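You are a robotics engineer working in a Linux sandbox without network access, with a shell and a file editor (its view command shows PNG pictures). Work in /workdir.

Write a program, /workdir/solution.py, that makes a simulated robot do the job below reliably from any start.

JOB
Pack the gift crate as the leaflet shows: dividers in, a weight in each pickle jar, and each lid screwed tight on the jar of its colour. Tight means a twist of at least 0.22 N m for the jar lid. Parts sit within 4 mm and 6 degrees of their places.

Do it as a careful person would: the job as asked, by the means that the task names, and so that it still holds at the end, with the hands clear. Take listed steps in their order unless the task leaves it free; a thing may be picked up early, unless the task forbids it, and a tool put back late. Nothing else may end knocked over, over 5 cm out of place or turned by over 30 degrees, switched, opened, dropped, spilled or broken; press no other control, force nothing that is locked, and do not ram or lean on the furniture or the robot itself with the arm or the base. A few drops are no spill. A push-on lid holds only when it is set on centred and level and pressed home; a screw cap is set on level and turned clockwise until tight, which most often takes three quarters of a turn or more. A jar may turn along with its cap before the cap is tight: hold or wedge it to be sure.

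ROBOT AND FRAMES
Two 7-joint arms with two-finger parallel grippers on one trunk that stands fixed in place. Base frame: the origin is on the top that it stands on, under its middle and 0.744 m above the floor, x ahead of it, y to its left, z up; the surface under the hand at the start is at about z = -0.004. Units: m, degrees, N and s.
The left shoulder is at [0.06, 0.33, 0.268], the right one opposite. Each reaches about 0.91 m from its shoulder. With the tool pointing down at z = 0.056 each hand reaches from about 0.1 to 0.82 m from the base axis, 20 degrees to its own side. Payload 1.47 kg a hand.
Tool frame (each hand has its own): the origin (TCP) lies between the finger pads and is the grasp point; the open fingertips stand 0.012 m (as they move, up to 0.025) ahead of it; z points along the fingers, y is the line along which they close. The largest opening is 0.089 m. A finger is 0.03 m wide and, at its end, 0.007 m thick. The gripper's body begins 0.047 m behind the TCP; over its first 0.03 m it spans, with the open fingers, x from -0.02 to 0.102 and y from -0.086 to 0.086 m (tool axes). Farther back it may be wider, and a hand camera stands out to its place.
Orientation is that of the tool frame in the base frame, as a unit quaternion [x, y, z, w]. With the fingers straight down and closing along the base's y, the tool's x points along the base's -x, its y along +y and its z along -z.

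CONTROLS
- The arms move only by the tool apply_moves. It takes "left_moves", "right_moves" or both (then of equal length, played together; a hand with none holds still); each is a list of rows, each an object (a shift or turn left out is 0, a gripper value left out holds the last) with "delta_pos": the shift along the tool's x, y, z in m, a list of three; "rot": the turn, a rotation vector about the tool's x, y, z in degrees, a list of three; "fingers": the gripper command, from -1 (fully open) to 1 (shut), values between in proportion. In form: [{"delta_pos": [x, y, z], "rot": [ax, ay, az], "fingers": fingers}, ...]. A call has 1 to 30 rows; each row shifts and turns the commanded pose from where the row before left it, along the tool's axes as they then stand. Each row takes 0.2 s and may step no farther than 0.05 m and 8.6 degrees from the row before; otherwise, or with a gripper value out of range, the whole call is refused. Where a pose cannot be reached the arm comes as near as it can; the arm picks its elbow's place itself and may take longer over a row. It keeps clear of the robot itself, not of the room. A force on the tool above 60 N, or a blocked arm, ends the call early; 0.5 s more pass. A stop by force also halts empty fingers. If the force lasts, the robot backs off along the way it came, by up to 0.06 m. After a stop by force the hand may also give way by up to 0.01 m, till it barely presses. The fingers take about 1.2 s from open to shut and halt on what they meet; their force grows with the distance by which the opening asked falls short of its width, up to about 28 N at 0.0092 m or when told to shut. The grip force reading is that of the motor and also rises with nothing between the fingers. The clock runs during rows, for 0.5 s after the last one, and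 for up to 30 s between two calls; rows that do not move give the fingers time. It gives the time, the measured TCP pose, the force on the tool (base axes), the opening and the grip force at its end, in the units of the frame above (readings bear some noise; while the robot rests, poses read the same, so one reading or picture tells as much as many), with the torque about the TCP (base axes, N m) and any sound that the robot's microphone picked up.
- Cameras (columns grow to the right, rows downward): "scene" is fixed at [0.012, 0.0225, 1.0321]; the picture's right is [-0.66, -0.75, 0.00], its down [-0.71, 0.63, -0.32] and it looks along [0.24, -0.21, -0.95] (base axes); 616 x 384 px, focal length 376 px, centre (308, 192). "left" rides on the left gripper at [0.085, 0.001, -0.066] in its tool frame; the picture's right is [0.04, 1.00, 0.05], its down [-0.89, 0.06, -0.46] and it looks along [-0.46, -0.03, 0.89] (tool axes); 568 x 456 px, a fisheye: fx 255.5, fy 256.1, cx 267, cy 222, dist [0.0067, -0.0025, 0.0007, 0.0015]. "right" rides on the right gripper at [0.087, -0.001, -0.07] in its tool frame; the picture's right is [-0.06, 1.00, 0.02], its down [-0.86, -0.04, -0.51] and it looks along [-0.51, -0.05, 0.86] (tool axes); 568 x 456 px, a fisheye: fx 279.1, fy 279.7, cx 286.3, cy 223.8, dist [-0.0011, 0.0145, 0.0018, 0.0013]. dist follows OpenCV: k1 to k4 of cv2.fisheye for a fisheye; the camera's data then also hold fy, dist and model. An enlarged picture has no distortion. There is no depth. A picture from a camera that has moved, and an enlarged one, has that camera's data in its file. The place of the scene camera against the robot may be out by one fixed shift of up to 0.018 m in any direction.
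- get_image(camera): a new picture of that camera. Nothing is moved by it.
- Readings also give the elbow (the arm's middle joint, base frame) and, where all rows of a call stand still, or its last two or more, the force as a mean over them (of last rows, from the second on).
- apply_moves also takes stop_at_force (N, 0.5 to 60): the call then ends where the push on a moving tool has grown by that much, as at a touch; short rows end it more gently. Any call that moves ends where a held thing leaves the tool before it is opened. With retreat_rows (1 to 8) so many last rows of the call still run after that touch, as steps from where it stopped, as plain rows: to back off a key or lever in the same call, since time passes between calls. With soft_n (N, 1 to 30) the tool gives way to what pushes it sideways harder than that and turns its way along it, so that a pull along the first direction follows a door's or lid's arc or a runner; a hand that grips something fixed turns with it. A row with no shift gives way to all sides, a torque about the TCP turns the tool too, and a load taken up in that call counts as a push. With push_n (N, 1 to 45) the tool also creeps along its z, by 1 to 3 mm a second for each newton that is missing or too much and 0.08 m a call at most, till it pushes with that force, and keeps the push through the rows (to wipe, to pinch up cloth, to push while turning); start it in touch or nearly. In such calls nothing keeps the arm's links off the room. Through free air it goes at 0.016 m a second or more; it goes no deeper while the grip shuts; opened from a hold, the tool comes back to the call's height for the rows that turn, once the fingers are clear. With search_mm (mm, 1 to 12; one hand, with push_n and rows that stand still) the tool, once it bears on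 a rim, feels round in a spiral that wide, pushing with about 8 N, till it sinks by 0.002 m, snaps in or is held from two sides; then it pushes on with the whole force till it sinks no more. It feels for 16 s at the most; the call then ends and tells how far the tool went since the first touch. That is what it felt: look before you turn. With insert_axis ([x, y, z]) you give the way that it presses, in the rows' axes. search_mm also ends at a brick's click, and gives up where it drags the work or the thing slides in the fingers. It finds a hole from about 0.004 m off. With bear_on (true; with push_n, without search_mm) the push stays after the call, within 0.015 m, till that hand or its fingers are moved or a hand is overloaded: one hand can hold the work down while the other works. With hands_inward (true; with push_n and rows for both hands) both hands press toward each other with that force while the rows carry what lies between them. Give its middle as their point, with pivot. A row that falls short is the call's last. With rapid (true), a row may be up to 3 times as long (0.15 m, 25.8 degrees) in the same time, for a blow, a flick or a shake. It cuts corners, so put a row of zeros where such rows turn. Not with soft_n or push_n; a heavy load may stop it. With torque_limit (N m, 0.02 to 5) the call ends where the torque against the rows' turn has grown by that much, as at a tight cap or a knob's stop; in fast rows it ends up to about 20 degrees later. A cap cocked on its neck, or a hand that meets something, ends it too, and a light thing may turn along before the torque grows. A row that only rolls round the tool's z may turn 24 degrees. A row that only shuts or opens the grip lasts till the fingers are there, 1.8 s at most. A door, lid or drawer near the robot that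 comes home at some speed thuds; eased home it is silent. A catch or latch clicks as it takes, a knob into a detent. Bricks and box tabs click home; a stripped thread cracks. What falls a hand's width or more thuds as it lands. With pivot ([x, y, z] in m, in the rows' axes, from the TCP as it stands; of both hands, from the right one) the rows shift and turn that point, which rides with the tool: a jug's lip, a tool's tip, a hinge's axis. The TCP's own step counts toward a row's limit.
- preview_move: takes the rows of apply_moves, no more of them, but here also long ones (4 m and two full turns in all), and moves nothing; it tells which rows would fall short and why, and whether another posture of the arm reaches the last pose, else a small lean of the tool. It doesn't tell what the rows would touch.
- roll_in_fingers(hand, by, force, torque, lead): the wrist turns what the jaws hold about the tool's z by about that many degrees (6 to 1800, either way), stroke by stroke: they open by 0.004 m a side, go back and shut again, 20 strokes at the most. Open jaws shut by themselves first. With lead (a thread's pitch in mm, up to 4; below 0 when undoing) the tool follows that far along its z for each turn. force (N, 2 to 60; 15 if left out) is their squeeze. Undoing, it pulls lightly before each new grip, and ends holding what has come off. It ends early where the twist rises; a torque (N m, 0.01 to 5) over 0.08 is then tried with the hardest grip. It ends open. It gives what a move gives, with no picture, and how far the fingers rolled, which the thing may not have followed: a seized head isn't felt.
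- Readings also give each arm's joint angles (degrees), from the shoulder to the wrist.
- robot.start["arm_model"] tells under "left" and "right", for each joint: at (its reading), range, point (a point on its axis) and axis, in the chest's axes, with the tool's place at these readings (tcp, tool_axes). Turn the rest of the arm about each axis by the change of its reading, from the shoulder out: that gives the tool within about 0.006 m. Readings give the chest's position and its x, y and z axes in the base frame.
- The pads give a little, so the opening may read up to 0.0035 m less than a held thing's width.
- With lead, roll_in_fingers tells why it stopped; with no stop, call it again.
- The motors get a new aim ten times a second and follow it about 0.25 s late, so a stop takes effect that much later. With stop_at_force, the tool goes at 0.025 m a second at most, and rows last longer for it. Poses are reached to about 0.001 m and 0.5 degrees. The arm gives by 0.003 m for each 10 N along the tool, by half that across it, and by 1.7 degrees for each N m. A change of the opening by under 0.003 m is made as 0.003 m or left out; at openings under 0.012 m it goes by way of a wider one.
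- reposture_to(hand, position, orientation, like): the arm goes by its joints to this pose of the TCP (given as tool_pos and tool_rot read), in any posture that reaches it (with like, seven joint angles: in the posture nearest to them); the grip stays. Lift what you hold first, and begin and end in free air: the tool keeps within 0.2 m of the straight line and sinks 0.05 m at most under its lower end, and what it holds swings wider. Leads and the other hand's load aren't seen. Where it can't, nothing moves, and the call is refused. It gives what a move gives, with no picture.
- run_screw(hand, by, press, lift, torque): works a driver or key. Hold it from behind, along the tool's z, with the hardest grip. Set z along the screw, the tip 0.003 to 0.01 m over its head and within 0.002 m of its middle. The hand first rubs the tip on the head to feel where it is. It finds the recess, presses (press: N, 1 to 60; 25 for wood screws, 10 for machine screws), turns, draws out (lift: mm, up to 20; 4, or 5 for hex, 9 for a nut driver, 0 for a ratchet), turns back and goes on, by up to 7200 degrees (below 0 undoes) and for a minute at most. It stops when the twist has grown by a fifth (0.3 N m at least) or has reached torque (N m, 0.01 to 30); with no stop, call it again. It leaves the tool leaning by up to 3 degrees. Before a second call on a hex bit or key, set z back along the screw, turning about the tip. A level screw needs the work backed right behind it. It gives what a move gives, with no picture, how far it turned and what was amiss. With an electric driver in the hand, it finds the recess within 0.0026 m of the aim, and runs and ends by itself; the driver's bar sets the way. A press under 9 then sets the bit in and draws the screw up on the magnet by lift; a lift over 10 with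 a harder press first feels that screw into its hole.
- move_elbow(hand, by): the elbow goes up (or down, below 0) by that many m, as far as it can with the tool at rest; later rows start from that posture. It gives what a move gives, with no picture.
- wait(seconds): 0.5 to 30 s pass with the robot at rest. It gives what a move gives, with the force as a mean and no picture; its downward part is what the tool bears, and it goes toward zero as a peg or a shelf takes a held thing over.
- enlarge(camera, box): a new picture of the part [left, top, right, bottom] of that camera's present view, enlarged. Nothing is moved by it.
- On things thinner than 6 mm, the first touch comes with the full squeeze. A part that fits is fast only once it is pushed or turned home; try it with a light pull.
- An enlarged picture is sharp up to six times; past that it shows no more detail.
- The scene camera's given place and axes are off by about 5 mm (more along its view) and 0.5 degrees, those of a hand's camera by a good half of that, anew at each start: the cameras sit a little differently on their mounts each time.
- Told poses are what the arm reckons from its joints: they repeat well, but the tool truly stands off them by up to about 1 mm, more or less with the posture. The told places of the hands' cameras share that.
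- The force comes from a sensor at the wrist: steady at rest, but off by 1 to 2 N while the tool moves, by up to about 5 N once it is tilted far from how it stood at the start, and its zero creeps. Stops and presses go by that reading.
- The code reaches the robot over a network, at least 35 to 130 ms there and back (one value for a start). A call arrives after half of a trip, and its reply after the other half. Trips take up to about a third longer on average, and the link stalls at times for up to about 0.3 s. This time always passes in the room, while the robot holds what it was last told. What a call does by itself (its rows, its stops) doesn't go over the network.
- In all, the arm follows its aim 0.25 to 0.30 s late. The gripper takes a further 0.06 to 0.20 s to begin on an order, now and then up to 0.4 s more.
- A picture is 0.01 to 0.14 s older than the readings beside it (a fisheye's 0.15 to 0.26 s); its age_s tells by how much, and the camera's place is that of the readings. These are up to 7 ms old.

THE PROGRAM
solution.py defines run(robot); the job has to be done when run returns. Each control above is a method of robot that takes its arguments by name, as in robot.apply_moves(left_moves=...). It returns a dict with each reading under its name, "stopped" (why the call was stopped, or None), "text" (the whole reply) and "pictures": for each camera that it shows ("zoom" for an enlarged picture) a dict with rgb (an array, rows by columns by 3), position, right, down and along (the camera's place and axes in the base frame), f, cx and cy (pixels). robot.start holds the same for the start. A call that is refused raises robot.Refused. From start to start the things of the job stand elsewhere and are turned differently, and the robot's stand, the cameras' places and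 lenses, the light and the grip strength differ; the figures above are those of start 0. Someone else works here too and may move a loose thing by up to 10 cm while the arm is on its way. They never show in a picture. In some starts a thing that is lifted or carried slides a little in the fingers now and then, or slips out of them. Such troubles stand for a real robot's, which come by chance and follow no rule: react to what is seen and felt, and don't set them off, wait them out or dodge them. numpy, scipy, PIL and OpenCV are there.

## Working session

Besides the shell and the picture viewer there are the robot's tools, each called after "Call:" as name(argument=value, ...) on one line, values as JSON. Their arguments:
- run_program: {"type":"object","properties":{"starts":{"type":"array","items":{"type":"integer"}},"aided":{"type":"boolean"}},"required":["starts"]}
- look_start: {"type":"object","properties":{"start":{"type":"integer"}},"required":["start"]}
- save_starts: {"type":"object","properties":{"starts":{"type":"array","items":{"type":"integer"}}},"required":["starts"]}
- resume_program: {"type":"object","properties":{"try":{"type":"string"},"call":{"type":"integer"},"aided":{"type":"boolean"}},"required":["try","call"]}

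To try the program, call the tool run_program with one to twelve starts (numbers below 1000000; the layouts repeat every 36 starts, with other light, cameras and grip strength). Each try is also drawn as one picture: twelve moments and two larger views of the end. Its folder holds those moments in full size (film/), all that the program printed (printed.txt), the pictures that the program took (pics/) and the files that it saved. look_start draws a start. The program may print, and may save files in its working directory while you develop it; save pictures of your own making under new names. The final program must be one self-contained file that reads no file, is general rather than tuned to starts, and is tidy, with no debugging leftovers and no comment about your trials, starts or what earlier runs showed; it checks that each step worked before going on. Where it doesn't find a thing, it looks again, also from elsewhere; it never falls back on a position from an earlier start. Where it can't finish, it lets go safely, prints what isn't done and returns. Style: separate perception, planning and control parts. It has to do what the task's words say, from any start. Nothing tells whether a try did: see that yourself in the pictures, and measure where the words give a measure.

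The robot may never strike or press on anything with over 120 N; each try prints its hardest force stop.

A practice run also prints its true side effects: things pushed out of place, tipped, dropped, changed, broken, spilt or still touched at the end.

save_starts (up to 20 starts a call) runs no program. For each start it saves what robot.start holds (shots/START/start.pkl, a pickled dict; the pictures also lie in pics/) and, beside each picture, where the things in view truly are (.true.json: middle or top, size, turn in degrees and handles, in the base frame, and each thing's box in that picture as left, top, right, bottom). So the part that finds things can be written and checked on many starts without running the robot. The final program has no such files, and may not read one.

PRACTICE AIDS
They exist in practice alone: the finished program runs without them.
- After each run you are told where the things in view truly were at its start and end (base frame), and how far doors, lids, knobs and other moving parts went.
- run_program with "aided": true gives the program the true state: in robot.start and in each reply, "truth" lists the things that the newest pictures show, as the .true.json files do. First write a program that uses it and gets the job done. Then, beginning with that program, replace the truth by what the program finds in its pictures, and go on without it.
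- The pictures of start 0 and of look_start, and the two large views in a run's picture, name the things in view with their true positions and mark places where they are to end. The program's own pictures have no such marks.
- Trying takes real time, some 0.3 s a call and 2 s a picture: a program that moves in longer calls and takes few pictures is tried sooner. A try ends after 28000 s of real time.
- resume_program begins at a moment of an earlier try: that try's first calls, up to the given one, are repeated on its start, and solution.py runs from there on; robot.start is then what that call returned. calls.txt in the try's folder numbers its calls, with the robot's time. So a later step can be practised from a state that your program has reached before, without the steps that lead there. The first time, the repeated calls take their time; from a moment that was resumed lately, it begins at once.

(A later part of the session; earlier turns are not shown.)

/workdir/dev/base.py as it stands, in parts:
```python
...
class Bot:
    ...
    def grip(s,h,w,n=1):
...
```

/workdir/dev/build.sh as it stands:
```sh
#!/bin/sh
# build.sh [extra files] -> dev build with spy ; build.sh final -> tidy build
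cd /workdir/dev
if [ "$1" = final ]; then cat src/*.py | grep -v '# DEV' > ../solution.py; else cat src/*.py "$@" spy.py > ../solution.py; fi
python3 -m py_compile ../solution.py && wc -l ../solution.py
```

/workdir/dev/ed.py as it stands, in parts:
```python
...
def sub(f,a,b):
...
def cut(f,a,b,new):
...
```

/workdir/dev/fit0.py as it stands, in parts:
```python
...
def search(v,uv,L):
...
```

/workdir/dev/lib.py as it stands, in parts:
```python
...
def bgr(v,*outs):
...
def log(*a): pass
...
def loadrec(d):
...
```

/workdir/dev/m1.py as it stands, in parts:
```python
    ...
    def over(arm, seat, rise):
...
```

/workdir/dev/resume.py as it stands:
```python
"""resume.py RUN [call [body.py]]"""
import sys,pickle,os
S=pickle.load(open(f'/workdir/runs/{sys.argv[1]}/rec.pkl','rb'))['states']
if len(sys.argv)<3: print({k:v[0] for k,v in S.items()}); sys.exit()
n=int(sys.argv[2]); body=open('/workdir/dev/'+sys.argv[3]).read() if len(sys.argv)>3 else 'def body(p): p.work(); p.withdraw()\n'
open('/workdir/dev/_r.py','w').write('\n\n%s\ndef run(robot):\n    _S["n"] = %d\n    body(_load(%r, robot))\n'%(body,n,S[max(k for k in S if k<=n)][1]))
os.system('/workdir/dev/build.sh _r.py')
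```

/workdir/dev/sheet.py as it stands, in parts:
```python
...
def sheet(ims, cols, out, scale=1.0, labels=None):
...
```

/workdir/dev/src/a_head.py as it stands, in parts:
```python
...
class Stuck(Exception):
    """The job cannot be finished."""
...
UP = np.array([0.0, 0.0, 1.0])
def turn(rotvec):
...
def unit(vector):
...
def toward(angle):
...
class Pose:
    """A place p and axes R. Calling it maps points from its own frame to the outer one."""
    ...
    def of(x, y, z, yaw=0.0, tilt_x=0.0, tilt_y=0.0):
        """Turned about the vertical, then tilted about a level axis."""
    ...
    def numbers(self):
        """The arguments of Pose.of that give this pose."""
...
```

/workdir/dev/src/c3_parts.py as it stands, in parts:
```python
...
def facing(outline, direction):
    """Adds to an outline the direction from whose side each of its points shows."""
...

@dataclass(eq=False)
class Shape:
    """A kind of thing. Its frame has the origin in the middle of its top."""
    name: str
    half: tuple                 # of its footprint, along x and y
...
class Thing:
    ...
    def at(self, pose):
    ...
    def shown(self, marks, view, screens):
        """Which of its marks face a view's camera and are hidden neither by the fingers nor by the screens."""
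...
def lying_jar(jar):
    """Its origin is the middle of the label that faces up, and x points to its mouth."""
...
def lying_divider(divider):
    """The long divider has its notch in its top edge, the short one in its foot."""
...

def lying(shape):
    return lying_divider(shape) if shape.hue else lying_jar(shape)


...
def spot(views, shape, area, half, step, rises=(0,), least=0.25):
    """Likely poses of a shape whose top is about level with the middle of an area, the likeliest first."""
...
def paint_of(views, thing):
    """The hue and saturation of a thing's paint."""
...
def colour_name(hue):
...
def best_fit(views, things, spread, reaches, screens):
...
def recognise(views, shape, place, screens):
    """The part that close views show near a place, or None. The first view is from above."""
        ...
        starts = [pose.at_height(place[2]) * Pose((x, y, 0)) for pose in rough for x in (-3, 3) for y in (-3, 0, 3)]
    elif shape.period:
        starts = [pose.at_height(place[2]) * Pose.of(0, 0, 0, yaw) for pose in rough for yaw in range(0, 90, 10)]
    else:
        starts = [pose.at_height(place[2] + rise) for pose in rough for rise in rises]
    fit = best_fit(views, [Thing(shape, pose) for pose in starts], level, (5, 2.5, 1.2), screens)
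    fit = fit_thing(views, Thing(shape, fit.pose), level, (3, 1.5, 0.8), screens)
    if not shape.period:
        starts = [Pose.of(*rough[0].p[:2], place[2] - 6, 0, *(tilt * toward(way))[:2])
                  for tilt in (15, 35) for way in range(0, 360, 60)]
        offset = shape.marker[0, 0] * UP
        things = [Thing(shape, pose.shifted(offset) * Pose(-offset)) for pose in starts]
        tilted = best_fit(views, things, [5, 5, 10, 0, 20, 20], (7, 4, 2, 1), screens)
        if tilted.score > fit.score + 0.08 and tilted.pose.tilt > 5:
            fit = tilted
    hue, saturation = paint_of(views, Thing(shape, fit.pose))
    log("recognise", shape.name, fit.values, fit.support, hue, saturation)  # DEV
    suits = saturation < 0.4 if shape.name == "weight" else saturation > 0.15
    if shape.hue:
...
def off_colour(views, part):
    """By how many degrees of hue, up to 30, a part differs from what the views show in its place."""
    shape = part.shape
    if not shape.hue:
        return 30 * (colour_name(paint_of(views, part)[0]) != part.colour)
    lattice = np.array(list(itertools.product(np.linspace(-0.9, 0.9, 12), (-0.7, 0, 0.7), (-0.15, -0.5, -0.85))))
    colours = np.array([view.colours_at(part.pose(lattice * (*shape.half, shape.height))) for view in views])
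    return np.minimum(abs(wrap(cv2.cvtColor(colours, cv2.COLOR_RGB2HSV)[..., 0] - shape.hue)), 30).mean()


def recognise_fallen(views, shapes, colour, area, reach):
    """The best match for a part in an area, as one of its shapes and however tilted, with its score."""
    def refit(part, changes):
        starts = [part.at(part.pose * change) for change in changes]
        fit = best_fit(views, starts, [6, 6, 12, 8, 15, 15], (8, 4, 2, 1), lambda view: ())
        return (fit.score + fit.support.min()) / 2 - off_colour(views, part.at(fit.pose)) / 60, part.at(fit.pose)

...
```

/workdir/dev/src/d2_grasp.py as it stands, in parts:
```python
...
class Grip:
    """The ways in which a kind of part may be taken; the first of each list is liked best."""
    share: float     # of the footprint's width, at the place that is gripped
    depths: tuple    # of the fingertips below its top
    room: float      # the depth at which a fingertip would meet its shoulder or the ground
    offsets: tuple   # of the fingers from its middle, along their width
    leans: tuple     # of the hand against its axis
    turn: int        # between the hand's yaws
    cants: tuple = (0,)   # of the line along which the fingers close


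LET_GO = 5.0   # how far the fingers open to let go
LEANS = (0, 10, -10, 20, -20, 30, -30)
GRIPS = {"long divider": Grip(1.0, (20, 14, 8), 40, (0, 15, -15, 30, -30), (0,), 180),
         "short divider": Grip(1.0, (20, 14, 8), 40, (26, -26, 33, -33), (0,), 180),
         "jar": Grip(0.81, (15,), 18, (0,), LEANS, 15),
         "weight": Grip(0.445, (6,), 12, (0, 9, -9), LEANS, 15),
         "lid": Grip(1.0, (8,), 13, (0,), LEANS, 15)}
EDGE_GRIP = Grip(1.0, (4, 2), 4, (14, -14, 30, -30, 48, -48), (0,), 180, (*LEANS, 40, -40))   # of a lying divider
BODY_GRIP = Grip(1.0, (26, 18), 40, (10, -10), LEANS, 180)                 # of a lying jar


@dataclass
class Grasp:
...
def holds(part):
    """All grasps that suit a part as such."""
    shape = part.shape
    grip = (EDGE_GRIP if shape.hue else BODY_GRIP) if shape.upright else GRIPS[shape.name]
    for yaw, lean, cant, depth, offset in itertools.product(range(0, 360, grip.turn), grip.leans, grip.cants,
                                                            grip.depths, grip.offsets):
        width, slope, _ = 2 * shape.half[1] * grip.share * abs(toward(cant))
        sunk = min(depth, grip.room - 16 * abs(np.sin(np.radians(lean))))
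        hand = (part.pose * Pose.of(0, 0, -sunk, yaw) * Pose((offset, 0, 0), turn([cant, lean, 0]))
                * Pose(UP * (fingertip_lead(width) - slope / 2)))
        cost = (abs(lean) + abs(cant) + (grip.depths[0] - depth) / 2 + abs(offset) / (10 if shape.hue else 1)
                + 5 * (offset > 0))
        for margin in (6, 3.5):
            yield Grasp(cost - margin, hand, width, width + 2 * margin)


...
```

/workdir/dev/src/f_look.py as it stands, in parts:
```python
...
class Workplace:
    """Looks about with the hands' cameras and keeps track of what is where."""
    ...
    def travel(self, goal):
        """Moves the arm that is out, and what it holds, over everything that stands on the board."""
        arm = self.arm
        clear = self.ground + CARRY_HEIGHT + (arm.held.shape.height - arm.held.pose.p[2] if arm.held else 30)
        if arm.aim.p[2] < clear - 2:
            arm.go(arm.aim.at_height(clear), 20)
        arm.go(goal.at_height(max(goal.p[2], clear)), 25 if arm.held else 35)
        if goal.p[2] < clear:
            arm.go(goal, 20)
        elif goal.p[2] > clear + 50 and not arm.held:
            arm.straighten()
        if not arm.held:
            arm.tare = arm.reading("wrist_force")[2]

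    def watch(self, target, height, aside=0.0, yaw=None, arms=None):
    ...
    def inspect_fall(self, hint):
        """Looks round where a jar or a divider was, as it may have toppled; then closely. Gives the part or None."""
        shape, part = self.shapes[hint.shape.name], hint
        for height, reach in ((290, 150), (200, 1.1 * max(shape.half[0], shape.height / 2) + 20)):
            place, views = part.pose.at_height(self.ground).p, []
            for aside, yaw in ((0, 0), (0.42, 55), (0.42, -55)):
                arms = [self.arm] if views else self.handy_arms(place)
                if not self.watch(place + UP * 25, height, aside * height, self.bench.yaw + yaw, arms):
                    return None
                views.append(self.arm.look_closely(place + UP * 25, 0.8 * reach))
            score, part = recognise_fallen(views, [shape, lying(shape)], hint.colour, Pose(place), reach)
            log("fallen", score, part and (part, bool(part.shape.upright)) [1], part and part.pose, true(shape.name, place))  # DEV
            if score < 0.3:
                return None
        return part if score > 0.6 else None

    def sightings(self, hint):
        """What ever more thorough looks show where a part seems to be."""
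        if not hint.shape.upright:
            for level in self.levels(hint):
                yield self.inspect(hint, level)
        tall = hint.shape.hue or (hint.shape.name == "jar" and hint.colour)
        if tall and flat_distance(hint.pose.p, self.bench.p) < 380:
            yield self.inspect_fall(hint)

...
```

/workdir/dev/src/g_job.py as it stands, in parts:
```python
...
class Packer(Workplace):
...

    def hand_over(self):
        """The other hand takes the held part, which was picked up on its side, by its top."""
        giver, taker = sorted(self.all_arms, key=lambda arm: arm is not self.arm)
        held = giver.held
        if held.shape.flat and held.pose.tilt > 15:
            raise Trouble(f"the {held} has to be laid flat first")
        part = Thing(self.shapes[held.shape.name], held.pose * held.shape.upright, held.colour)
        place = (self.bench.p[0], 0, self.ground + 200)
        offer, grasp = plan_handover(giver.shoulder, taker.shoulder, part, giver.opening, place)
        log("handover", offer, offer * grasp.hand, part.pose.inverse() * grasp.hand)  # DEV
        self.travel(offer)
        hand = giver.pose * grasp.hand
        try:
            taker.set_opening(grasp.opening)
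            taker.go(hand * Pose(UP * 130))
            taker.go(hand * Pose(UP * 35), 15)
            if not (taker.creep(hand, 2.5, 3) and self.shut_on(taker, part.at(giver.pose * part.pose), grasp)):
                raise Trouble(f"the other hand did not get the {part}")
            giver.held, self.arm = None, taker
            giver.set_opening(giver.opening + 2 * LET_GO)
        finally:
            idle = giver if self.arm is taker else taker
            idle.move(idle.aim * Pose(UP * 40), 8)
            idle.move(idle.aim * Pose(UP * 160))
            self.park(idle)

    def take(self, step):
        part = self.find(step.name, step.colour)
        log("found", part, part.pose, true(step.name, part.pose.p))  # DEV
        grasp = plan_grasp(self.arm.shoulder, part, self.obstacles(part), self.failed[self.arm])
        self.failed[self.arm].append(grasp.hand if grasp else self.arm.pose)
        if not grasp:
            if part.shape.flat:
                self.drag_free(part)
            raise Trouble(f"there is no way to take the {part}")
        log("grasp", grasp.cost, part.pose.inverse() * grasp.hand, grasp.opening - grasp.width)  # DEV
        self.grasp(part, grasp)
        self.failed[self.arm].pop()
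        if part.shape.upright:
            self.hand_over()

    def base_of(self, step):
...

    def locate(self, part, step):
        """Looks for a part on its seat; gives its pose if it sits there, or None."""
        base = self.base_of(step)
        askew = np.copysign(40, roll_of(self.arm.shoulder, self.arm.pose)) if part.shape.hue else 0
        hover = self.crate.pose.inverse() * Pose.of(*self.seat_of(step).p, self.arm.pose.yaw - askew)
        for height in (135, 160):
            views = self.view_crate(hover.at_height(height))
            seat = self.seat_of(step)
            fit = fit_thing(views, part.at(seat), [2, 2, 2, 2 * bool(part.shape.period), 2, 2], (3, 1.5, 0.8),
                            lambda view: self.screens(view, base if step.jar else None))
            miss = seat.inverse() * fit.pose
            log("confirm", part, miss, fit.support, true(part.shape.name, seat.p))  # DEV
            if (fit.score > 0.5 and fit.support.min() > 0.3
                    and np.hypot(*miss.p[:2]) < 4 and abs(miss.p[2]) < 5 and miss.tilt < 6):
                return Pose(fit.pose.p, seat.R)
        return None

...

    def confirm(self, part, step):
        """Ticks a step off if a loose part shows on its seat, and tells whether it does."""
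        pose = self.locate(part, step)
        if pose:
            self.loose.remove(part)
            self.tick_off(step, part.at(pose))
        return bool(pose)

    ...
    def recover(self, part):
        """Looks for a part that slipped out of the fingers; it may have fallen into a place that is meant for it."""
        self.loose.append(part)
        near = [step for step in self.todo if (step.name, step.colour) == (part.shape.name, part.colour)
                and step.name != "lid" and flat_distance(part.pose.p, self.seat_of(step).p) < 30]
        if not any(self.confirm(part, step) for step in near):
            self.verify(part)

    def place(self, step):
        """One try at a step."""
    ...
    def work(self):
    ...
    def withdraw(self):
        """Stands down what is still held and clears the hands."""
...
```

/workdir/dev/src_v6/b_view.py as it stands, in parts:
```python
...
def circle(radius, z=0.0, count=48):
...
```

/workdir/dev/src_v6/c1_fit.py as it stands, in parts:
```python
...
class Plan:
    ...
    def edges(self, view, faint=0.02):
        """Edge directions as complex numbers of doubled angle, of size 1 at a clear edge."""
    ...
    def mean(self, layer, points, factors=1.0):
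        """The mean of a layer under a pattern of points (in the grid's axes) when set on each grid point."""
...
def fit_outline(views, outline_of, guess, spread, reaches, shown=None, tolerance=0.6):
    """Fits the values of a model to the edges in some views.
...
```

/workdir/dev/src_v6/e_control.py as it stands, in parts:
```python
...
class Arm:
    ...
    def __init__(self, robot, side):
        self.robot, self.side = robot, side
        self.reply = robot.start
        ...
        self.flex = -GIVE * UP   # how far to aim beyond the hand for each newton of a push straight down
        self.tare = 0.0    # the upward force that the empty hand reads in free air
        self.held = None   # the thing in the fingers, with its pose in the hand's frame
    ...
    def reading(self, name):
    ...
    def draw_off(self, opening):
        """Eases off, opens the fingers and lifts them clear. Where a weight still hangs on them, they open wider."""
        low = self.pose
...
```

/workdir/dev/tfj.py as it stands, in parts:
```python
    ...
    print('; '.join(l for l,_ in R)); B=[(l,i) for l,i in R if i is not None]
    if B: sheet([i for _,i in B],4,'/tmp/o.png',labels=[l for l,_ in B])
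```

```bash
cd /workdir && grep -B3 -A1 CLINGS runs/034_start217/log.txt runs/034_start222/log.txt -h | cut -c1-120 | head -30; python3 - <<'E'
import re,glob,numpy as np,collections
D=collections.defaultdict(list)
for f in glob.glob('runs/*/log.txt'):
    if f[5:8] not in('021','023','029','034'): continue
    for l in open(f):
        m=re.search(r'(confirm .*?|jar) \[(.*?)\] (?:\[.*?\] )?\[(\S+) (\S+)\] N',l)
        if m and 'recognise' not in l: D[m.group(1)[0]+m.group(1).split()[-1]].append((float(m.group(3))+float(m.group(4)))/2)
for k,v in D.items(): print(k,len(v),np.sort(v)[:22].round(2),np.median(v))
E
cd dev; cat lib.py
```

```text
695 t1082 p166   > r apply 1  [361.2 -68.9 127.0] F [-0.70 0.10 -0.30] M [-0.04 -0.11 -0.01] w 13.30 E [83, -316, 564]  
696 t1083 p166   > r apply 3  [361.2 -68.9 126.9] F [-0.70 0.20 -0.20] M [-0.05 -0.11 -0.01] w 17.90 E [83, -316, 564]  
697 t1084 p166   > r apply 3  [361.4 -68.7 131.3] F [-0.80 0.10 -0.10] M [-0.02 -0.13 0.00] w 17.90 E [81, -317, 565]  
697 t1084 p166 CLINGS -0.10 2.30
698 t1085 p166   > r apply 1  [361.6 -68.5 126.7] F [-0.70 0.00 -0.20] M [-0.02 -0.11 -0.02] w 17.90 E [83, -315, 564]  
699 t1087 p166   > r apply 3  [361.6 -68.5 126.6] F [-0.70 0.10 -0.10] M [-0.03 -0.10 -0.02] w 24.10 E [83, -315, 564]  
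700 t1088 p166   > r apply 3  [361.7 -68.4 130.9] F [-0.70 0.20 -0.30] M [-0.06 -0.10 -0.02] w 24.10 E [81, -317, 565]  
700 t1088 p166 CLINGS -0.30 2.30
701 t1089 p166   > r apply 1  [361.6 -68.6 126.7] F [-0.80 0.00 -0.10] M [-0.02 -0.11 -0.01] w 24.10 E [83, -315, 564]  
702 t1090 p166   > r apply 3  [361.6 -68.6 126.7] F [-0.70 0.10 0.00] M [-0.02 -0.10 0.00] w 26.80 E [83, -315, 564]  
703 t1091 p166   > r apply 3  [361.6 -68.6 130.9] F [-0.70 0.20 -0.50] M [-0.04 -0.10 -0.01] w 26.80 E [81, -317, 565]  
703 t1091 p166 CLINGS -0.50 2.30
704 t1092 p166   > r apply 1  [360.7 -68.3 126.3] F [-0.80 0.10 -0.20] M [-0.04 -0.12 -0.01] w 26.80 E [83, -315, 564]  
705 t1094 p166   > r apply 3  [361.7 -68.3 127.1] F [-0.70 0.20 -0.10] M [-0.05 -0.11 -0.01] w 30.00 E [83, -315, 564]  
706 t1095 p166   > r apply 3  [361.4 -68.8 130.6] F [-0.60 0.20 -0.40] M [-0.05 -0.09 -0.02] w 30.00 E [81, -317, 565]  
706 t1095 p166 CLINGS -0.40 2.30
707 t1097 p166   > r apply 7  [361.2 -68.2 151.9] F [-0.80 0.20 -0.50] M [-0.05 -0.12 -0.02] w 30.00 E [73, -326, 565]  
--
962 t1540 p225   > r apply 1  [352.4 36.4 118.8] F [-0.60 1.00 3.10] M [0.07 -0.02 0.09] w 45.10 E [233, -343, 510]  ['h
963 t1542 p225   > r apply 3  [352.2 36.6 118.1] F [-0.60 0.10 -1.10] M [0.06 -0.11 0.04] w 48.70 E [233, -343, 510]  ['
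964 t1543 p225   > r apply 3  [352.2 36.6 121.1] F [-0.40 -0.10 -2.90] M [0.04 -0.11 0.04] w 48.30 E [232, -344, 510]  [
964 t1543 p225 CLINGS -2.90 0.80
965 t1543 p225   > r apply 1  [352.4 36.8 117.9] F [-0.90 0.00 0.10] M [0.01 -0.10 0.02] w 48.70 E [234, -343, 509]  ['h
cdivider 91 [0.57 0.7  0.72 0.75 0.75 0.78 0.82 0.82 0.83 0.84 0.84 0.84 0.85 0.86
 0.87 0.88 0.88 0.89 0.89 0.89 0.9  0.9 ] 0.94
cjar 184 [0.48 0.48 0.48 0.5  0.57 0.58 0.6  0.6  0.6  0.61 0.65 0.66 0.66 0.67
 0.68 0.68 0.69 0.7  0.7  0.72 0.72 0.72] 0.8025
jjar 337 [0.39 0.46 0.46 0.48 0.48 0.49 0.49 0.5  0.52 0.52 0.52 0.52 0.55 0.55
 0.56 0.56 0.58 0.59 0.6  0.6  0.6  0.61] 0.755
cweight 176 [0.48 0.49 0.52 0.62 0.62 0.66 0.69 0.69 0.7  0.7  0.7  0.72 0.72 0.72
 0.72 0.72 0.73 0.74 0.74 0.74 0.74 0.75] 0.8425
clid 171 [0.3  0.3  0.32 0.32 0.32 0.36 0.37 0.39 0.59 0.66 0.68 0.7  0.72 0.73
 0.74 0.74 0.74 0.74 0.75 0.75 0.75 0.76] 0.84
import glob,pickle,re,sys
exec(''.join(open(f).read() for f in sorted(glob.glob('/workdir/dev/src/*.py'))))
from sheet import sheet
np.set_printoptions(suppress=True,linewidth=200,precision=2)
def datasets():
    d={}
    for f in sorted(glob.glob('/workdir/runs/*/data.pkl')): d[int(re.search(r'start(\d+)',f).group(1))]=f
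    return dict(sorted(d.items()))
def load(i):
    T,D=pickle.load(open(datasets()[i],'rb')); out=[]
    for tag,side,hand,p,t in D:
        p['rgb']=cv2.imdecode(p['rgb'],1)
        v=View(p,Pose(),Pose.of(*hand)); v.tag,v.side,v.t=tag,side,t; out.append(v)
    return T,out
def bgr(v,*outs):
    im=v.rgb[...,::-1].astype(np.uint8).copy()
    for o,c in zip(outs,[(0,0,255),(255,0,0),(0,255,0)]):
        for u in v.project(o[:,0]): cv2.circle(im,tuple(np.round(u).astype(int)),1,c,-1)
    return im
def loadcal(i):
    cal=pickle.load(open('/workdir/dev/cal.pkl','rb'))
    T,V=load(i)
    for v in V:
        q=cal[i,v.side]; v.camera=v.camera*Pose(q[7:10],turn(q[10:13])); v.crate=Pose.of(*q[:6]); v.scale=q[6]
    return T,V
def log(*a): pass
def true(*a): pass
def loadrec(d):
    S=pickle.load(open(f'/workdir/runs/{d}/rec.pkl','rb')); SH=make_shapes(S.get('scale',1.1)); SH.update({'lying '+k:lying(SH[k]) for k in ('jar','long divider','short divider')}); SH['crate']=crate_shape(S.get('scale',1.1))
    def un(x):
        if isinstance(x,list): return [un(y) for y in x]
        if isinstance(x,tuple):
            if x[0]=='View':
                p=dict(S['pics'][x[1]]); p['rgb']=cv2.imdecode(p['rgb'],1)[...,::-1].copy()
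                v=View(p,Pose(),Pose(*x[3]),x[4]); v.camera=Pose(*x[2]); v.serial=x[1]; return v
            if x[0]=='Pose': return Pose(x[1],x[2])
            if x[0]=='Shape': return SH.get(x[1]) or Shape(*x[1:])
            if x[0]=='Thing': return Thing(un(x[1]),un(x[2]),x[3])
        return x
    S['un']=un; S['shapes']=SH
    return S
def pic(S,k): return cv2.imdecode(S['pics'][k]['rgb'],1)
def runs(*pats): return [f.split('/')[3] for p in pats for f in sorted(glob.glob(f'/workdir/runs/{p}*/rec.pkl'))]
def state(run,n):
    import io,zlib,base64
    S=pickle.load(open(f'/workdir/runs/{run}/rec.pkl','rb'))['states']; n=min(k for k in S if k>=n)
    u=pickle.Unpickler(io.BytesIO(zlib.decompress(base64.b64decode(S[n][1])))); u.persistent_load=lambda k: globals().get(k)
    return n,u.load()
```

```bash
cd /workdir/dev && python3 - <<'E'
from ed import *
sub('f_look.py','''        if not arm.held:
            arm.tare = arm.reading("wrist_force")[2]
''','''        arm.tare = arm.reading("wrist_force")[2]
''')
sub('e_control.py','the upward force that the empty hand reads in free air','the upward force that the hand last read in free air')
sub('e_control.py','Where a weight still hangs on them, they open wider.','Where a jar is felt to hang on them, they open wider.')
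sub('g_job.py','''    def locate(self, part, step):
        """Looks for a part on its seat; gives its pose if it sits there, or None."""''','''    def locate(self, part, step, least=0.4):
        """Looks for a part on its seat; gives its pose if at least that share of its outline shows there, or None."""''')
sub('g_job.py','if (fit.score > 0.5 and','if (fit.score > least and')
sub('g_job.py','''    def confirm(self, part, step):''','''    def confirm(self, part, step, least=0.4):''')
sub('g_job.py','''pose = self.locate(part, step)
''','''pose = self.locate(part, step, least)
''')
sub('g_job.py','any(self.confirm(part, step) for','any(self.confirm(part, step, least=0.5) for')
from lib import *
ims=[]
for r,n in (('034_start220',663),('023_start153',None)):
    S=loadrec(r)
    for c in S['calls']:
        if c[0]=='recognise' and c[2][1][1]=='weight':
            if n is None: print(c[1],c[2][2].round(),end='; ')
            if c[1]==n: ims+=[cv2.resize(bgr(v),(450,400)) for v in S['un'](c[2][0])]
sheet(ims,2,'/tmp/o.png')
E
grep -A3 SLIP ../runs/023_start153/log.txt | grep -v '  > ' | cut -c1-150;  grep "recognise weight" ../runs/023_start153/log.txt | cut -c1-120 | head -8
```

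```text
532 [ 266. -277.   28.]; 554 [ 366. -207.   28.]; 560 [284. -62.  28.]; 604 [219. 281.  28.]; 635 [323. 250.  28.]; 677 [467. 407.  28.]; 762 [263. 518.  28.]; 811 [475.  98.  28.]; 817 [229. 537.  28.]; 823 [245. 570.  28.]; 873 [434.  97.  28.]; 879 [229. 537.  28.]; 548 t829 p111 SLIP the weight slipped out of the fingers [366.4 -207.5 137.4 8.20 -0.37 0.03]
554 t835 p113 recognise weight [351.8 -205.2 29.6 0.00 0.00 0.00 1.01] [0.30 0.63] 32.49 0.19
532 t804 p108 recognise weight [266.9 -276.3 29.9 0.00 0.00 0.00 1.00] [1.00 0.92] 25.24 0.07
554 t835 p113 recognise weight [351.8 -205.2 29.6 0.00 0.00 0.00 1.01] [0.30 0.63] 32.49 0.19
560 t841 p115 recognise weight [284.6 -61.9 29.6 0.00 0.00 0.00 0.99] [0.96 0.98] 24.33 0.07
604 t907 p125 recognise weight [219.9 281.9 29.7 0.00 0.00 0.00 1.01] [1.00 1.00] 23.19 0.08
635 t956 p130 recognise weight [322.9 249.8 29.3 0.00 0.00 0.00 1.00] [0.99 0.97] 21.07 0.07
677 t1012 p140 recognise weight [468.2 406.5 28.8 0.00 0.00 0.00 1.00] [1.00 0.95] 3.39 0.04
762 t1141 p163 recognise weight [227.2 535.8 20.0 0.00 0.00 0.00 1.00] [0.29 0.37] 25.30 0.09
811 t1229 p178 recognise weight [481.0 86.0 13.8 0.00 54.1 -4.72 0.99] [0.39 0.44] 34.01 0.32
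```

View /tmp/o.png

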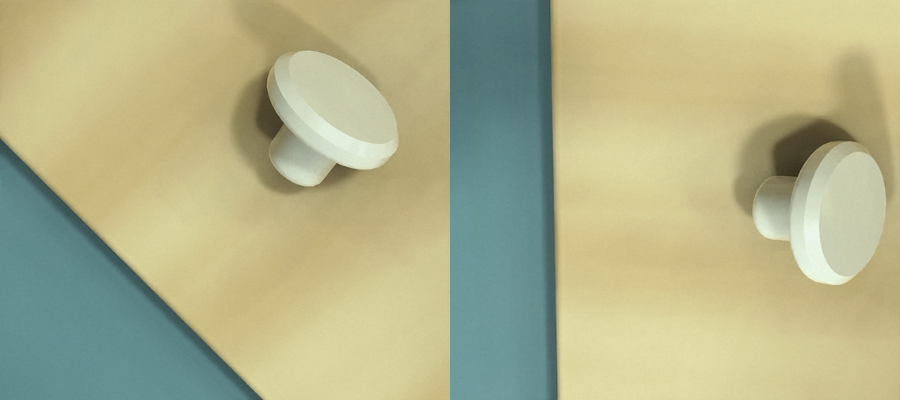

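```bash
cd /workdir/dev && python3 - <<'E'
from ed import *
sub('c3_parts.py','''def lying(shape):
    return lying_divider(shape) if shape.hue else lying_jar(shape)
''','''def lying_weight(weight):
    """Its origin is the middle of its underside, which faces up or aslant."""
    radius = weight.half[0]
    face, rim = circle(0.86 * radius, 0, 72), circle(radius, -3.3, 72)
    chamfer = unit(unit(rim[:, 0] * [1, 1, 0]) + 0.7 * UP)
    return Shape("weight", weight.half, radius, weight.height, 0, rim,
                 np.concatenate([facing(face, UP), facing(rim, chamfer)]), [facing(circle(radius / 2), UP)],
                 upright=Pose(-UP * weight.height, turn([180, 0, 0])))


def lying(shape):
    """The shape of a part that has fallen over."""
    return {"jar": lying_jar, "weight": lying_weight}.get(shape.name, lying_divider)(shape)
''')
sub('c3_parts.py','''        starts = [Pose.of(*rough[0].p[:2], place[2] - 6, 0, *(tilt * toward(way))[:2])
                  for tilt in (15, 35) for way in range(0, 360, 60)]
''','''        starts = [Pose.of(*pose.p[:2], place[2] - 6, 0, *(tilt * toward(way))[:2])
                  for pose, tilt in zip(rough, (55, 55)) if shape.upright for way in range(0, 360, 30)]
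        starts += [Pose.of(*rough[0].p[:2], place[2] - 6, 0, *(tilt * toward(way))[:2])
                  for tilt in (15, 35) for way in range(0, 360, 60)]
''')
E
sed -i "s/for k in ('jar','long divider','short divider')/for k in ('jar','weight','long divider','short divider')/" lib.py
cat > tw.py <<'E'
from lib import *
import lib
lib.log=print
ims=[]
for r,n in (('034_start220',663),('023_start153',554)):
    S=loadrec(r)
    for c in S['calls']:
        if c[0]=='recognise' and c[1]==n:
            V,sh,pl,_=S['un'](c[2]); L=lying(sh)
            print([(round(s,2),p.p.round()) for s,p in spot(V[:1],L,Pose(pl),(50,50),1.2,(-12,-6,0,6),0.1)[:4]])
            p=recognise(V,L,pl,lambda v:())
            ims+=[cv2.resize(bgr(v,*([p.pose(L.edges[:,:2])[p.shown(L.edges,v,())]] if p else [])),(330,300)) for v in V]
            if p:
                f=fit_outline(V,lambda v,_:Pose.of(*v[:6])(np.concatenate([circle(v[6]*L.half[0],0,72),circle(L.half[0],v[7],72)])),np.r_[p.pose.numbers(),.86,-3.3],[2,2,2,0,5,5,.05,1],(1.5,.8,.5),{v:p.shown(L.edges,v,()) for v in V}); print(f.values,f.support,pl[2]-sh.height,p.pose.tilt)
sheet(ims,4,'/tmp/o.png')
E
python3 tw.py
```

```text
[(0.69, array([345., 277.,  31.])), (0.4, array([349., 308.,  31.])), (0.27, array([379., 308.,  31.])), (0.23, array([332., 311.,  31.]))]
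recognise weight [350.97 325.03  20.64   0.   -82.55   7.12   1.  ] [0.64 0.65] 0.0 0.0
[350.97 325.03  20.64  -0.   -82.55   7.11   0.86  -3.3 ] [0. 0.] 5.44017574814707 82.85506392579205
[(0.57, array([ 354., -204.,   16.])), (0.4, array([ 362., -251.,   34.])), (0.28, array([ 345., -170.,   16.])), (0.28, array([ 410., -210.,   16.]))]
recognise weight [ 357.97 -201.54   25.03    0.    -27.75   45.89    1.01] [0.56 0.96] 32.695675 0.1874283
[ 358.23 -201.43   25.28    0.    -29.51   46.88    0.86   -4.54] [0.65 0.93] 8.425705372557147 53.62681886702143
```

View /tmp/o.png

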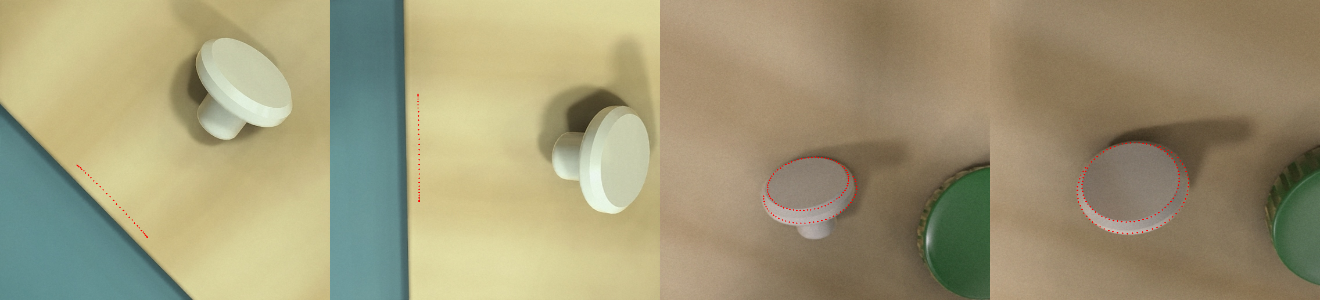

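```bash
cd /workdir/dev && python3 - <<'E'
from ed import *
cut('c3_parts.py','def lying_weight(','def lying(shape)','''def lying_weight(weight, height=27.0):
    """It rests on the edges of its disc and knob, with its underside toward x.

    Turned by 70 degrees it is past its tipping point, so its upright frame is where it then comes to stand.
    """
    radius, middle = weight.half[0], -UP * height / 2
    disc = Pose(middle, turn([0, 54, 0]))
    rim, underside, knob = disc(circle(radius)), disc(circle(0.86 * radius, 4.5)), disc(circle(0.42 * radius, -13.5))
    edges = np.concatenate([facing(rim, unit(unit(rim[:, 0] - middle) + disc.R[:, 2])), facing(underside, disc.R[:, 2]),
                            facing(knob[knob[:, 0, 2] > knob[:, 0, 2].mean()], UP)])
    upright = Pose(middle, turn([0, -70, 0])) * Pose(middle + UP * weight.height)
    return Shape("weight", weight.half, radius, height, 360, rim - rim[:, :, 2:] * UP + middle, edges,
                 [facing(disc(circle(radius / 2, 4.5)), disc.R[:, 2])], upright=upright)


''')
sub('c3_parts.py','''        starts = [Pose.of(*pose.p[:2], place[2] - 6, 0, *(tilt * toward(way))[:2])
                  for pose, tilt in zip(rough, (55, 55)) if shape.upright for way in range(0, 360, 30)]
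        starts += [Pose''','''        starts = [Pose''')
sub('c3_parts.py','''    if not shape.hue:
        return 30 * (colour_name(paint_of(views, part)[0]) != part.colour)
''','''    if not shape.hue:
        hue, saturation = paint_of(views, part)
        return 30 * (colour_name(hue) != part.colour if part.colour else saturation > 0.4)
''')
sub('d2_grasp.py','''    cants: tuple = (0,)   # of the line along which the fingers close
''','''    cants: tuple = (0,)   # of the line along which the fingers close
    slant: float = 0      # of all these grasps, about the part's y axis
''')
cut('d2_grasp.py','EDGE_GRIP = ','\n\n@dataclass\nclass Grasp','''EDGE_GRIP = Grip(1.0, (4, 2), 4, (14, -14, 30, -30, 48, -48), (0,), 180, (*LEANS, 40, -40))
LYING_GRIPS = {"long divider": EDGE_GRIP, "short divider": EDGE_GRIP,
               "jar": Grip(1.0, (26, 18), 40, (10, -10), LEANS, 180),
               "weight": Grip(1.0, (17, 15.5), 27, (0,), (0,), 180, slant=-35)}
''')
sub('d2_grasp.py','grip = (EDGE_GRIP if shape.hue else BODY_GRIP) if shape.upright else GRIPS[shape.name]','grip = (LYING_GRIPS if shape.upright else GRIPS)[shape.name]')
sub('d2_grasp.py','Pose.of(0, 0, -sunk, yaw) *','Pose.of(0, 0, -sunk, yaw, 0, grip.slant) *')
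sub('g_job.py','''        if part.shape.upright:
            self.hand_over()
''','''        if part.shape.upright and step.name == "weight":
            self.arm.held = self.as_standing(self.arm.held)
        elif part.shape.upright:
            self.hand_over()
''')
sub('g_job.py','''        part = Thing(self.shapes[held.shape.name], held.pose * held.shape.upright, held.colour)
''','''        part = self.as_standing(held)
''')
sub('g_job.py','''    def hand_over(self):''','''    def as_standing(self, part):
        return Thing(self.shapes[part.shape.name], part.pose * part.shape.upright, part.colour)

    def hand_over(self):''')
sub('f_look.py','''"""Looks round where a jar or a divider was, as it may have toppled; then closely. Gives the part or None."""
        shape, part = self.shapes[hint.shape.name], hint
''','''"""Looks round where a part was, as it may have toppled; then closely. Gives the part or None."""
        shape, part = self.shapes[hint.shape.name], hint
        shapes = [shape, lying(shape)] if shape.period else [lying(shape)]
''')
sub('f_look.py','recognise_fallen(views, [shape, lying(shape)], hint','recognise_fallen(views, shapes, hint')
sub('f_look.py','''        tall = hint.shape.hue or (hint.shape.name == "jar" and hint.colour)
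        if tall and flat''','''        topples = hint.colour if hint.shape.name == "jar" else hint.shape.name != "lid"
        if topples and flat''')
E
cat > tw.py <<'E'
from lib import *
ims=[]
for r,ns in (('034_start220',(663,641,669)),('023_start153',(554,532))):
    S=loadrec(r)
    for c in S['calls']:
        if c[0]=='recognise' and c[1] in ns:
            V,sh,pl,_=S['un'](c[2]); L=lying(sh)
            sc,p=recognise_fallen(V,[L],'',Pose(pl-UP*sh.height),50); print(c[1],sc,p and p.pose.numbers(),pl[2]-sh.height+27)
            if c[1] in(663,554): ims+=[cv2.resize(bgr(v,*([p.pose(L.edges[:,:2])[p.shown(L.edges,v,())]] if p else [])),(330,300)) for v in V]
sheet(ims,4,'/tmp/o.png')
E
python3 tw.py; cat drop.py d_div.py
```

```text
641 0.7241404551814719 [364.   334.39   8.09  85.61 -41.14   3.57] 32.44017574814707
663 0.9505524953206379 [342.94 270.9   33.07 -76.72   4.05  -7.86] 32.44017574814707
669 0.058263546650322025 [ 259.73 -205.47   66.64   -1.04    1.81   25.31] 32.44017574814707
532 0.6457503806460987 [ 264.13 -277.32   28.39 -148.66    5.08  -12.58] 35.42570537255715
554 0.8319022078219609 [ 352.98 -196.85   34.51    9.47  -27.95   -8.35] 35.42570537255715


# ---- dev: emulated slips
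import random
_D = {'k': None, 'n': {}, 'max': DROPS}
_play = Arm.play
def _dropplay(s, rows, **o):
    if s.held and not s.held.shape.upright and _D['k'] is not None and 'delta_pos' in rows[0]:
        _D['k'] -= 1
        if _D['k'] < 0:
            _D['k'] = None; i = random.randrange(len(rows) // 3, len(rows)); rows = [dict(r) for r in rows[:i + 3]]
            rows[i].update(finger_row(s.opening + 10))
            s.robot.apply_moves(**{f"{s.side}_moves": rows[:30]})
            s.reply = s.robot.apply_moves(**{f"{s.side}_moves": [finger_row(0)] * 3})
            part, s.held, s.aim = s.load, None, s.pose
            raise Slipped(part)
    return _play(s, rows, **o)
Arm.play = _dropplay
_take = Packer.take
def _droptake(s, step):
    _D['k'] = None; _take(s, step)
    _D['n'][step] = _D['n'].get(step, 0) + 1
    if _D['n'][step] <= _D['max'].get(step.name, 0) and s.arm.pose.tilt < 20: _D['k'] = _D['k0'] = random.choices([0, 1, 2, 3], PHASES)[0]
Packer.take = _droptake
def _dropwork(s):
    s.todo = [step for step in s.todo if step.name in _D['max']]
    while s.todo:
        step = s.todo[0]; s.failed = {arm: [] for arm in s.all_arms}
        try:
            if step.jar and s.base_of(step) is s.crate: s.todo.pop(0); continue
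            persist(8, s.place, step); log('DONE', step)
        except (Trouble, Stuck) as e:
            log('SKIP', step, e); s.todo.pop(0); print('SKIP', step, e)
Packer.work = _dropwork
_find = Workplace.survey
def _quick(s, widen=0):
    if widen == 0: _find(s, widen)
    else: raise Stuck('not found')
Workplace.survey = _quick

DROPS = {'long divider': 2, 'short divider': 2}; PHASES = [55, 35, 5, 5]
```

View /tmp/o.png

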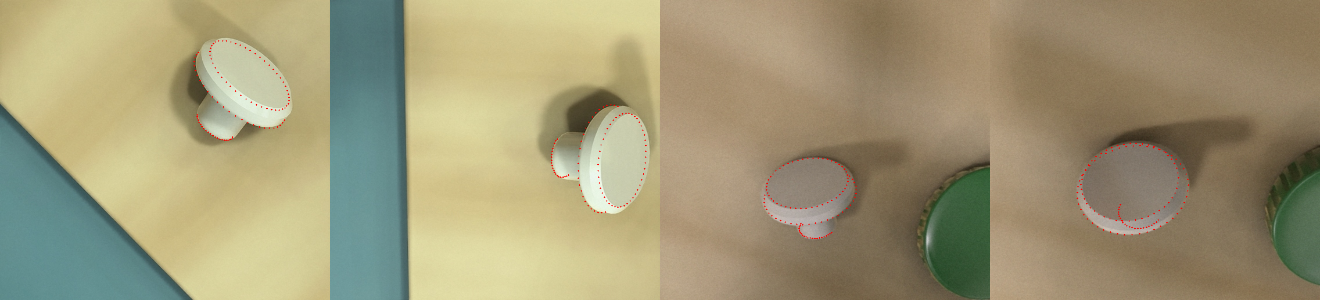

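```bash
cd /workdir/dev && python3 - <<'E'
from ed import *
sub('c3_parts.py','''        starts = [part.at(part.pose * change) for change in changes]
        fit = best_fit(views, starts, [6, 6, 12, 8, 15, 15], (8, 4, 2, 1), lambda view: ())
''','''        lean = 0 if part.shape.name == "weight" else 15
        starts = [part.at(part.pose * change) for change in changes if lean or change.tilt < 1]
        fit = best_fit(views, starts, [6, 6, 12, 8, lean, lean], (8, 4, 2, 1), lambda view: ())
''')
E
sed -i 's/(663,641,669)/(663,641,669,549,583,598,678)/; s/(554,532))/(554,532,560,604))/' tw.py; python3 tw.py
```

```text
549 0.3937970491795758 [ 240.98 -368.38   25.85  178.28    0.      0.  ] 32.44017574814707
583 0.4112736666492832 [ 229.1  -223.92   26.32 -132.45    0.      0.  ] 32.44017574814707
598 0.37503470761476687 [214.11 114.35  25.15  62.18   0.     0.  ] 32.44017574814707
641 0.4104188948655075 [326.38 346.2   48.15  48.61   0.     0.  ] 32.44017574814707
663 0.7839410497193188 [344.81 271.28  33.74 -82.1    0.     0.  ] 32.44017574814707
669 0.030352152310884915 [ 252.09 -196.25   33.57 -171.36    0.      0.  ] 32.44017574814707
678 0.530925232559101 [ 318.82 -219.39   31.4  -158.72    0.      0.  ] 32.44017574814707
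532 0.4255654855792017 [ 272.21 -280.54   37.93 -157.29    0.      0.  ] 35.42570537255715
554 0.7708620691165871 [ 354.82 -203.17   35.56   30.97    0.      0.  ] 35.42570537255715
560 0.42251554342592756 [284.32 -61.34  31.23 -69.11   0.     0.  ] 35.42570537255715
604 0.3857413622160403 [ 220.3   282.51   29.9  -127.15    0.      0.  ] 35.42570537255715
```

```bash
cd /workdir/dev && cat > b_w.py <<'E'
def body(p):
    p.loose = [t for t in p.loose if t.shape.name != 'weight'] + [Thing(p.shapes['weight'], Pose((346.6, 301.8, 139.2)))]
    p.todo = p.todo[:1]
    def quick(s, widen=0): raise Stuck('not found')
    Workplace.survey = quick
    try: p.work(); log('DONE')
    except (Trouble, Stuck) as e: print('GAVE UP', e)
    p.withdraw()
E
python3 resume.py 034_start220 663 b_w.py
```

```text
1927 ../solution.py
```

Call:
resume_program(try="034_start220", call=663)

```text
start 220: the program ran to its end; ended at 1210 s after 95 calls; force stops 0; side effects: none; picture: runs/035_start220/film.png
truly, at the start (base frame, m): long divider middle [0.421, -0.056, 0.029], turned -95.0 degrees; short divider middle [0.444, -0.075, 0.029], turned -91.0 degrees; garlic pickle jar middle [0.308, 0.163, 0.047], turned 153.0 degrees; pickle weight middle [0.215, 0.116, 0.016], turned 137.0 degrees; mango pickle jar middle [0.401, 0.052, 0.047], turned 55.0 degrees; pickle weight middle [0.232, -0.222, 0.016], turned 147.0 degrees; chilli pickle jar middle [0.197, -0.172, 0.047], turned 163.0 degrees; pickle weight middle [0.328, 0.347, 0.004], turned -149.0 degrees; lime pickle jar middle [0.391, -0.205, 0.047], turned 68.0 degrees; pickle weight middle [0.24, -0.368, 0.016], turned -92.0 degrees; jar lid middle [0.456, 0.314, 0.013], turned 79.0 degrees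; jar lid middle [0.452, -0.358, 0.013], turned -118.0 degrees; jar lid middle [0.464, 0.206, 0.013], turned 114.0 degrees; jar lid middle [0.31, -0.393, 0.013], turned 161.0 degrees; gift crate middle [0.31, -0.046, 0.028], turned -95.0 degrees; pickle crate board middle [0.32, -0.047, 0.007], turned -95.0 degrees
truly, at the end (base frame, m): long divider middle [0.312, -0.047, 0.035], turned -95.0 degrees; short divider middle [0.312, -0.047, 0.035], turned 176.0 degrees; garlic pickle jar middle [0.343, -0.021, 0.053], turned 85.0 degrees; pickle weight middle [0.343, -0.021, 0.083], turned 59.0 degrees; mango pickle jar middle [0.282, -0.073, 0.053], turned -2.0 degrees; pickle weight middle [0.317, -0.219, 0.016], turned 149.0 degrees; chilli pickle jar middle [0.286, -0.017, 0.053], turned 173.0 degrees; pickle weight middle [0.283, -0.073, 0.083], turned -103.0 degrees; lime pickle jar middle [0.337, -0.077, 0.053], turned 88.0 degrees; pickle weight middle [0.364, -0.242, 0.016], turned -82.0 degrees; jar lid middle [0.456, 0.314, 0.013], turned 79.0 degrees; jar lid middle [0.452, -0.358, 0.013], turned -118.0 degrees; jar lid middle [0.464, 0.206, 0.013], turned 114.0 degrees; jar lid middle [0.31, -0.393, 0.013], turned 161.0 degrees; checked napkin middle [0.325, 0.552, 0.008], its own corners [[0.373, 0.602, -0.005], [0.401, 0.499, 0.021], [0.304, 0.398, -0.005], [0.227, 0.655, -0.005]], 39% lying open; striped towel middle [0.225, -0.576, 0.016], its own corners [[0.225, -0.518, -0.003], [0.117, -0.646, -0.003], [0.325, -0.663, -0.003], [0.196, -0.508, 0.044]], 24% lying open
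Trying again: the weight has to be taken straight from above.
```

```bash
cd /workdir/runs/035_start220 && grep -v "  > .* w 89\|  > .* w 0.00" log.txt | sed 's/ M \[[^]]*\]//; s/ E \[[^]]*\]//' | cut -c1-135 | head -60
```

```text
663 t0 p0 STEP weight for the yellow jar
669 t1073 p2 recognise weight [341.9 281.1 19.4 0.00 -25.6 -23.4 1.00] [0.54 0.52] 70.64 0.14
678 t1087 p5 fallen 0.73 True [344.6 270.9 32.3 -81.5 0.00 0.00] None
687 t1102 p8 fallen 0.74 True [344.5 271.1 32.3 -81.5 0.00 0.00] None
687 t1102 p8 found weight [344.5 271.1 32.3 -81.5 0.00 0.00] None
687 t1102 p8 grasp 14.00 [-14.1 0.00 4.64 0.00 -0.00 -35.0] 12.00
689 t1109 p8   > l apply 3  [342.2 284.7 145.4] F [0.20 -0.30 0.00] w 43.70  
691 t1110 p9 still there [-0.37 0.20 -0.24] 0.74 None
692 t1113 p9   > l apply 12 {'stop_at_force': 5.0} [342.5 284.7 91.6] F [0.20 -0.30 -0.10] w 43.30  
693 t1115 p9   > l apply 6 {'stop_at_force': 5.0} [342.0 285.1 67.6] F [0.00 -0.30 -0.20] w 43.30  
695 t1116 p10 still there [-0.45 0.63 -0.12] 0.74 None
696 t1119 p10   > l apply 12 {'stop_at_force': 5.0} [342.2 284.8 42.1] F [0.10 -0.40 0.00] w 43.30  
697 t1120 p10   > l apply 3 {'stop_at_force': 5.0} [342.3 284.6 36.8] F [0.10 -0.40 -0.10] w 43.30  
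698 t1121 p10   > l apply 3  [342.3 284.6 36.9] F [0.30 -0.30 0.10] w 30.70  
698 t1121 p10 shut -0.77 8.55 -11.63
700 t1122 p11 held [8.23 -0.36 -11.8 -0.56 -0.21 36.2] 0.72 [342.3 284.6 36.9 -81.4 -34.6 -5.40] None
701 t1124 p11   > l apply 7  [341.9 284.4 62.0] F [0.10 -0.40 -0.50] w 30.70  
701 t1124 p11 TROUBLE the weight has to be taken straight from above
701 t1124 p11 STEP weight for the yellow jar
702 t1126 p11   > l apply 7  [342.0 285.2 153.0] F [0.30 -0.50 -0.30] w 30.70  
703 t1130 p11   > l apply 15  [306.3 183.7 152.9] F [-0.70 -0.30 0.00] w 30.70  
704 t1132 p11   > l apply 6  [306.8 183.9 77.5] F [-1.00 -0.40 0.00] w 30.70  
705 t1135 p11   > l apply 12 {'stop_at_force': 5.0} [306.4 184.6 48.3] F [-1.10 -0.30 -0.40] w 30.70  
706 t1138 p11   > l apply 12 {'stop_at_force': 5.0} [306.4 184.3 40.1] F [-0.90 0.00 0.90] w 30.70 stopped in row 11 (left hand): the f
707 t1139 p11   > l apply 2  [306.5 184.3 40.0] F [-1.50 0.00 3.60] w 30.70  
708 t1140 p11   > l apply 1  [306.4 184.3 40.1] F [-1.00 -0.20 0.60] w 30.70  
709 t1140 p11   > l apply 1  [306.4 184.3 40.1] F [-0.90 -0.30 0.50] w 30.70  
710 t1142 p11   > l apply 3  [306.4 184.2 40.0] F [-0.90 -0.40 0.10] w 35.50  
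711 t1143 p11   > l apply 3  [306.5 184.4 44.5] F [-0.90 -0.40 -0.10] w 35.50  
712 t1145 p11   > l apply 7  [307.1 184.1 64.7] F [-0.90 -0.20 -0.10] w 35.50  
713 t1147 p11   > l apply 7  [306.3 184.3 145.2] F [-0.90 -0.20 -0.20] w 35.50  
714 t1150 p11   > l apply 13  [273.4 275.1 154.5] F [0.10 -0.40 0.00] w 35.50  
717 t1154 p12   > l apply 9  [289.3 189.9 154.8] F [0.00 -0.20 0.00] w 35.50  
719 t1155 p13 recognise weight [298.5 184.9 25.7 0.00 0.00 0.00 1.00] [0.99 0.99] 79.25 0.13
719 t1155 p13 found weight [298.5 184.9 25.7 0.00 0.00 0.00] None
719 t1155 p13 grasp -2.96 [0.00 0.00 19.0 -30.0 0.00 0.00] 12.00
720 t1157 p13   > l apply 1  [298.6 184.8 145.5] F [-0.10 -0.30 0.20] w 35.50  
721 t1159 p13   > l apply 3  [298.5 184.9 145.4] F [0.00 -0.40 0.20] w 25.50  
723 t1160 p14 still there [0.33 -0.63 0.90] 0.95 None
724 t1163 p14   > l apply 12 {'stop_at_force': 5.0} [298.4 184.6 93.1] F [0.10 -0.20 -0.10] w 25.50  
725 t1164 p14   > l apply 5 {'stop_at_force': 5.0} [298.3 184.7 74.8] F [0.30 -0.10 0.10] w 25.50  
727 t1165 p15 still there [0.61 -0.74 1.12] 0.84 None
728 t1168 p15   > l apply 12 {'stop_at_force': 5.0} [298.8 185.3 49.9] F [0.00 -0.20 0.10] w 25.50  
729 t1170 p15   > l apply 3 {'stop_at_force': 5.0} [298.7 185.3 45.2] F [0.00 -0.40 0.10] w 25.50  
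730 t1171 p15   > l apply 3  [298.5 185.4 44.0] F [0.00 -0.10 0.10] w 13.70  
730 t1171 p15 shut -0.30 0.25 -18.33
732 t1172 p16 held [1.47 -0.54 -17.8 0.00 -0.18 0.31] 0.67 [298.5 185.4 44.0 -30.0 -0.03 -0.11] None
733 t1174 p16   > l apply 7  [298.6 184.6 70.1] F [0.10 -0.20 -0.30] w 13.70  
734 t1176 p16   > l apply 7  [298.2 184.6 152.9] F [0.00 -0.30 -0.20] w 13.70  
735 t1179 p16   > l apply 11  [286.1 -8.10 183.9] F [0.10 -0.20 -0.20] w 13.70  
738 t1182 p17   > l apply 5  [281.1 -72.4 184.4] F [-0.10 -0.30 -0.20] w 13.70  
740 t1183 p18 crate [311.6 -46.5 49.5 -4.37] [1.00 1.00] None
740 t1183 p18 jar [280.9 -72.5 93.6 -1.75] [-0.68 -0.17 -0.78 2.62] [0.79 0.92] None
742 t1184 p19 steady weight [0.00 0.00 0.00] [281.1 -72.4 184.3 -94.1 0.01 0.16] None
743 t1187 p19   > l apply 12 {'stop_at_force': 5.0} [281.5 -72.7 142.3] F [0.10 -0.50 0.10] w 13.70  
744 t1188 p19   > l apply 2 {'stop_at_force': 5.0} [281.0 -72.4 138.4] F [0.10 -0.50 0.10] w 13.70  
745 t1191 p19   > l apply 12 {'stop_at_force': 3.5} [281.0 -72.3 125.0] F [0.00 -0.20 -0.10] w 13.70  
746 t1193 p19   > l apply 4 {'stop_at_force': 3.5} [281.0 -72.5 121.0] F [0.10 -0.30 0.10] w 13.70  
746 t1193 p19 in weight [0.00 0.00 0.00 0.00 0.00 0.00] [0.31 0.09 -0.09 0.07 0.05 0.03]
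747 t1194 p19   > l apply 1  [281.0 -72.4 121.1] F [0.10 -0.20 0.10] w 13.70  
```

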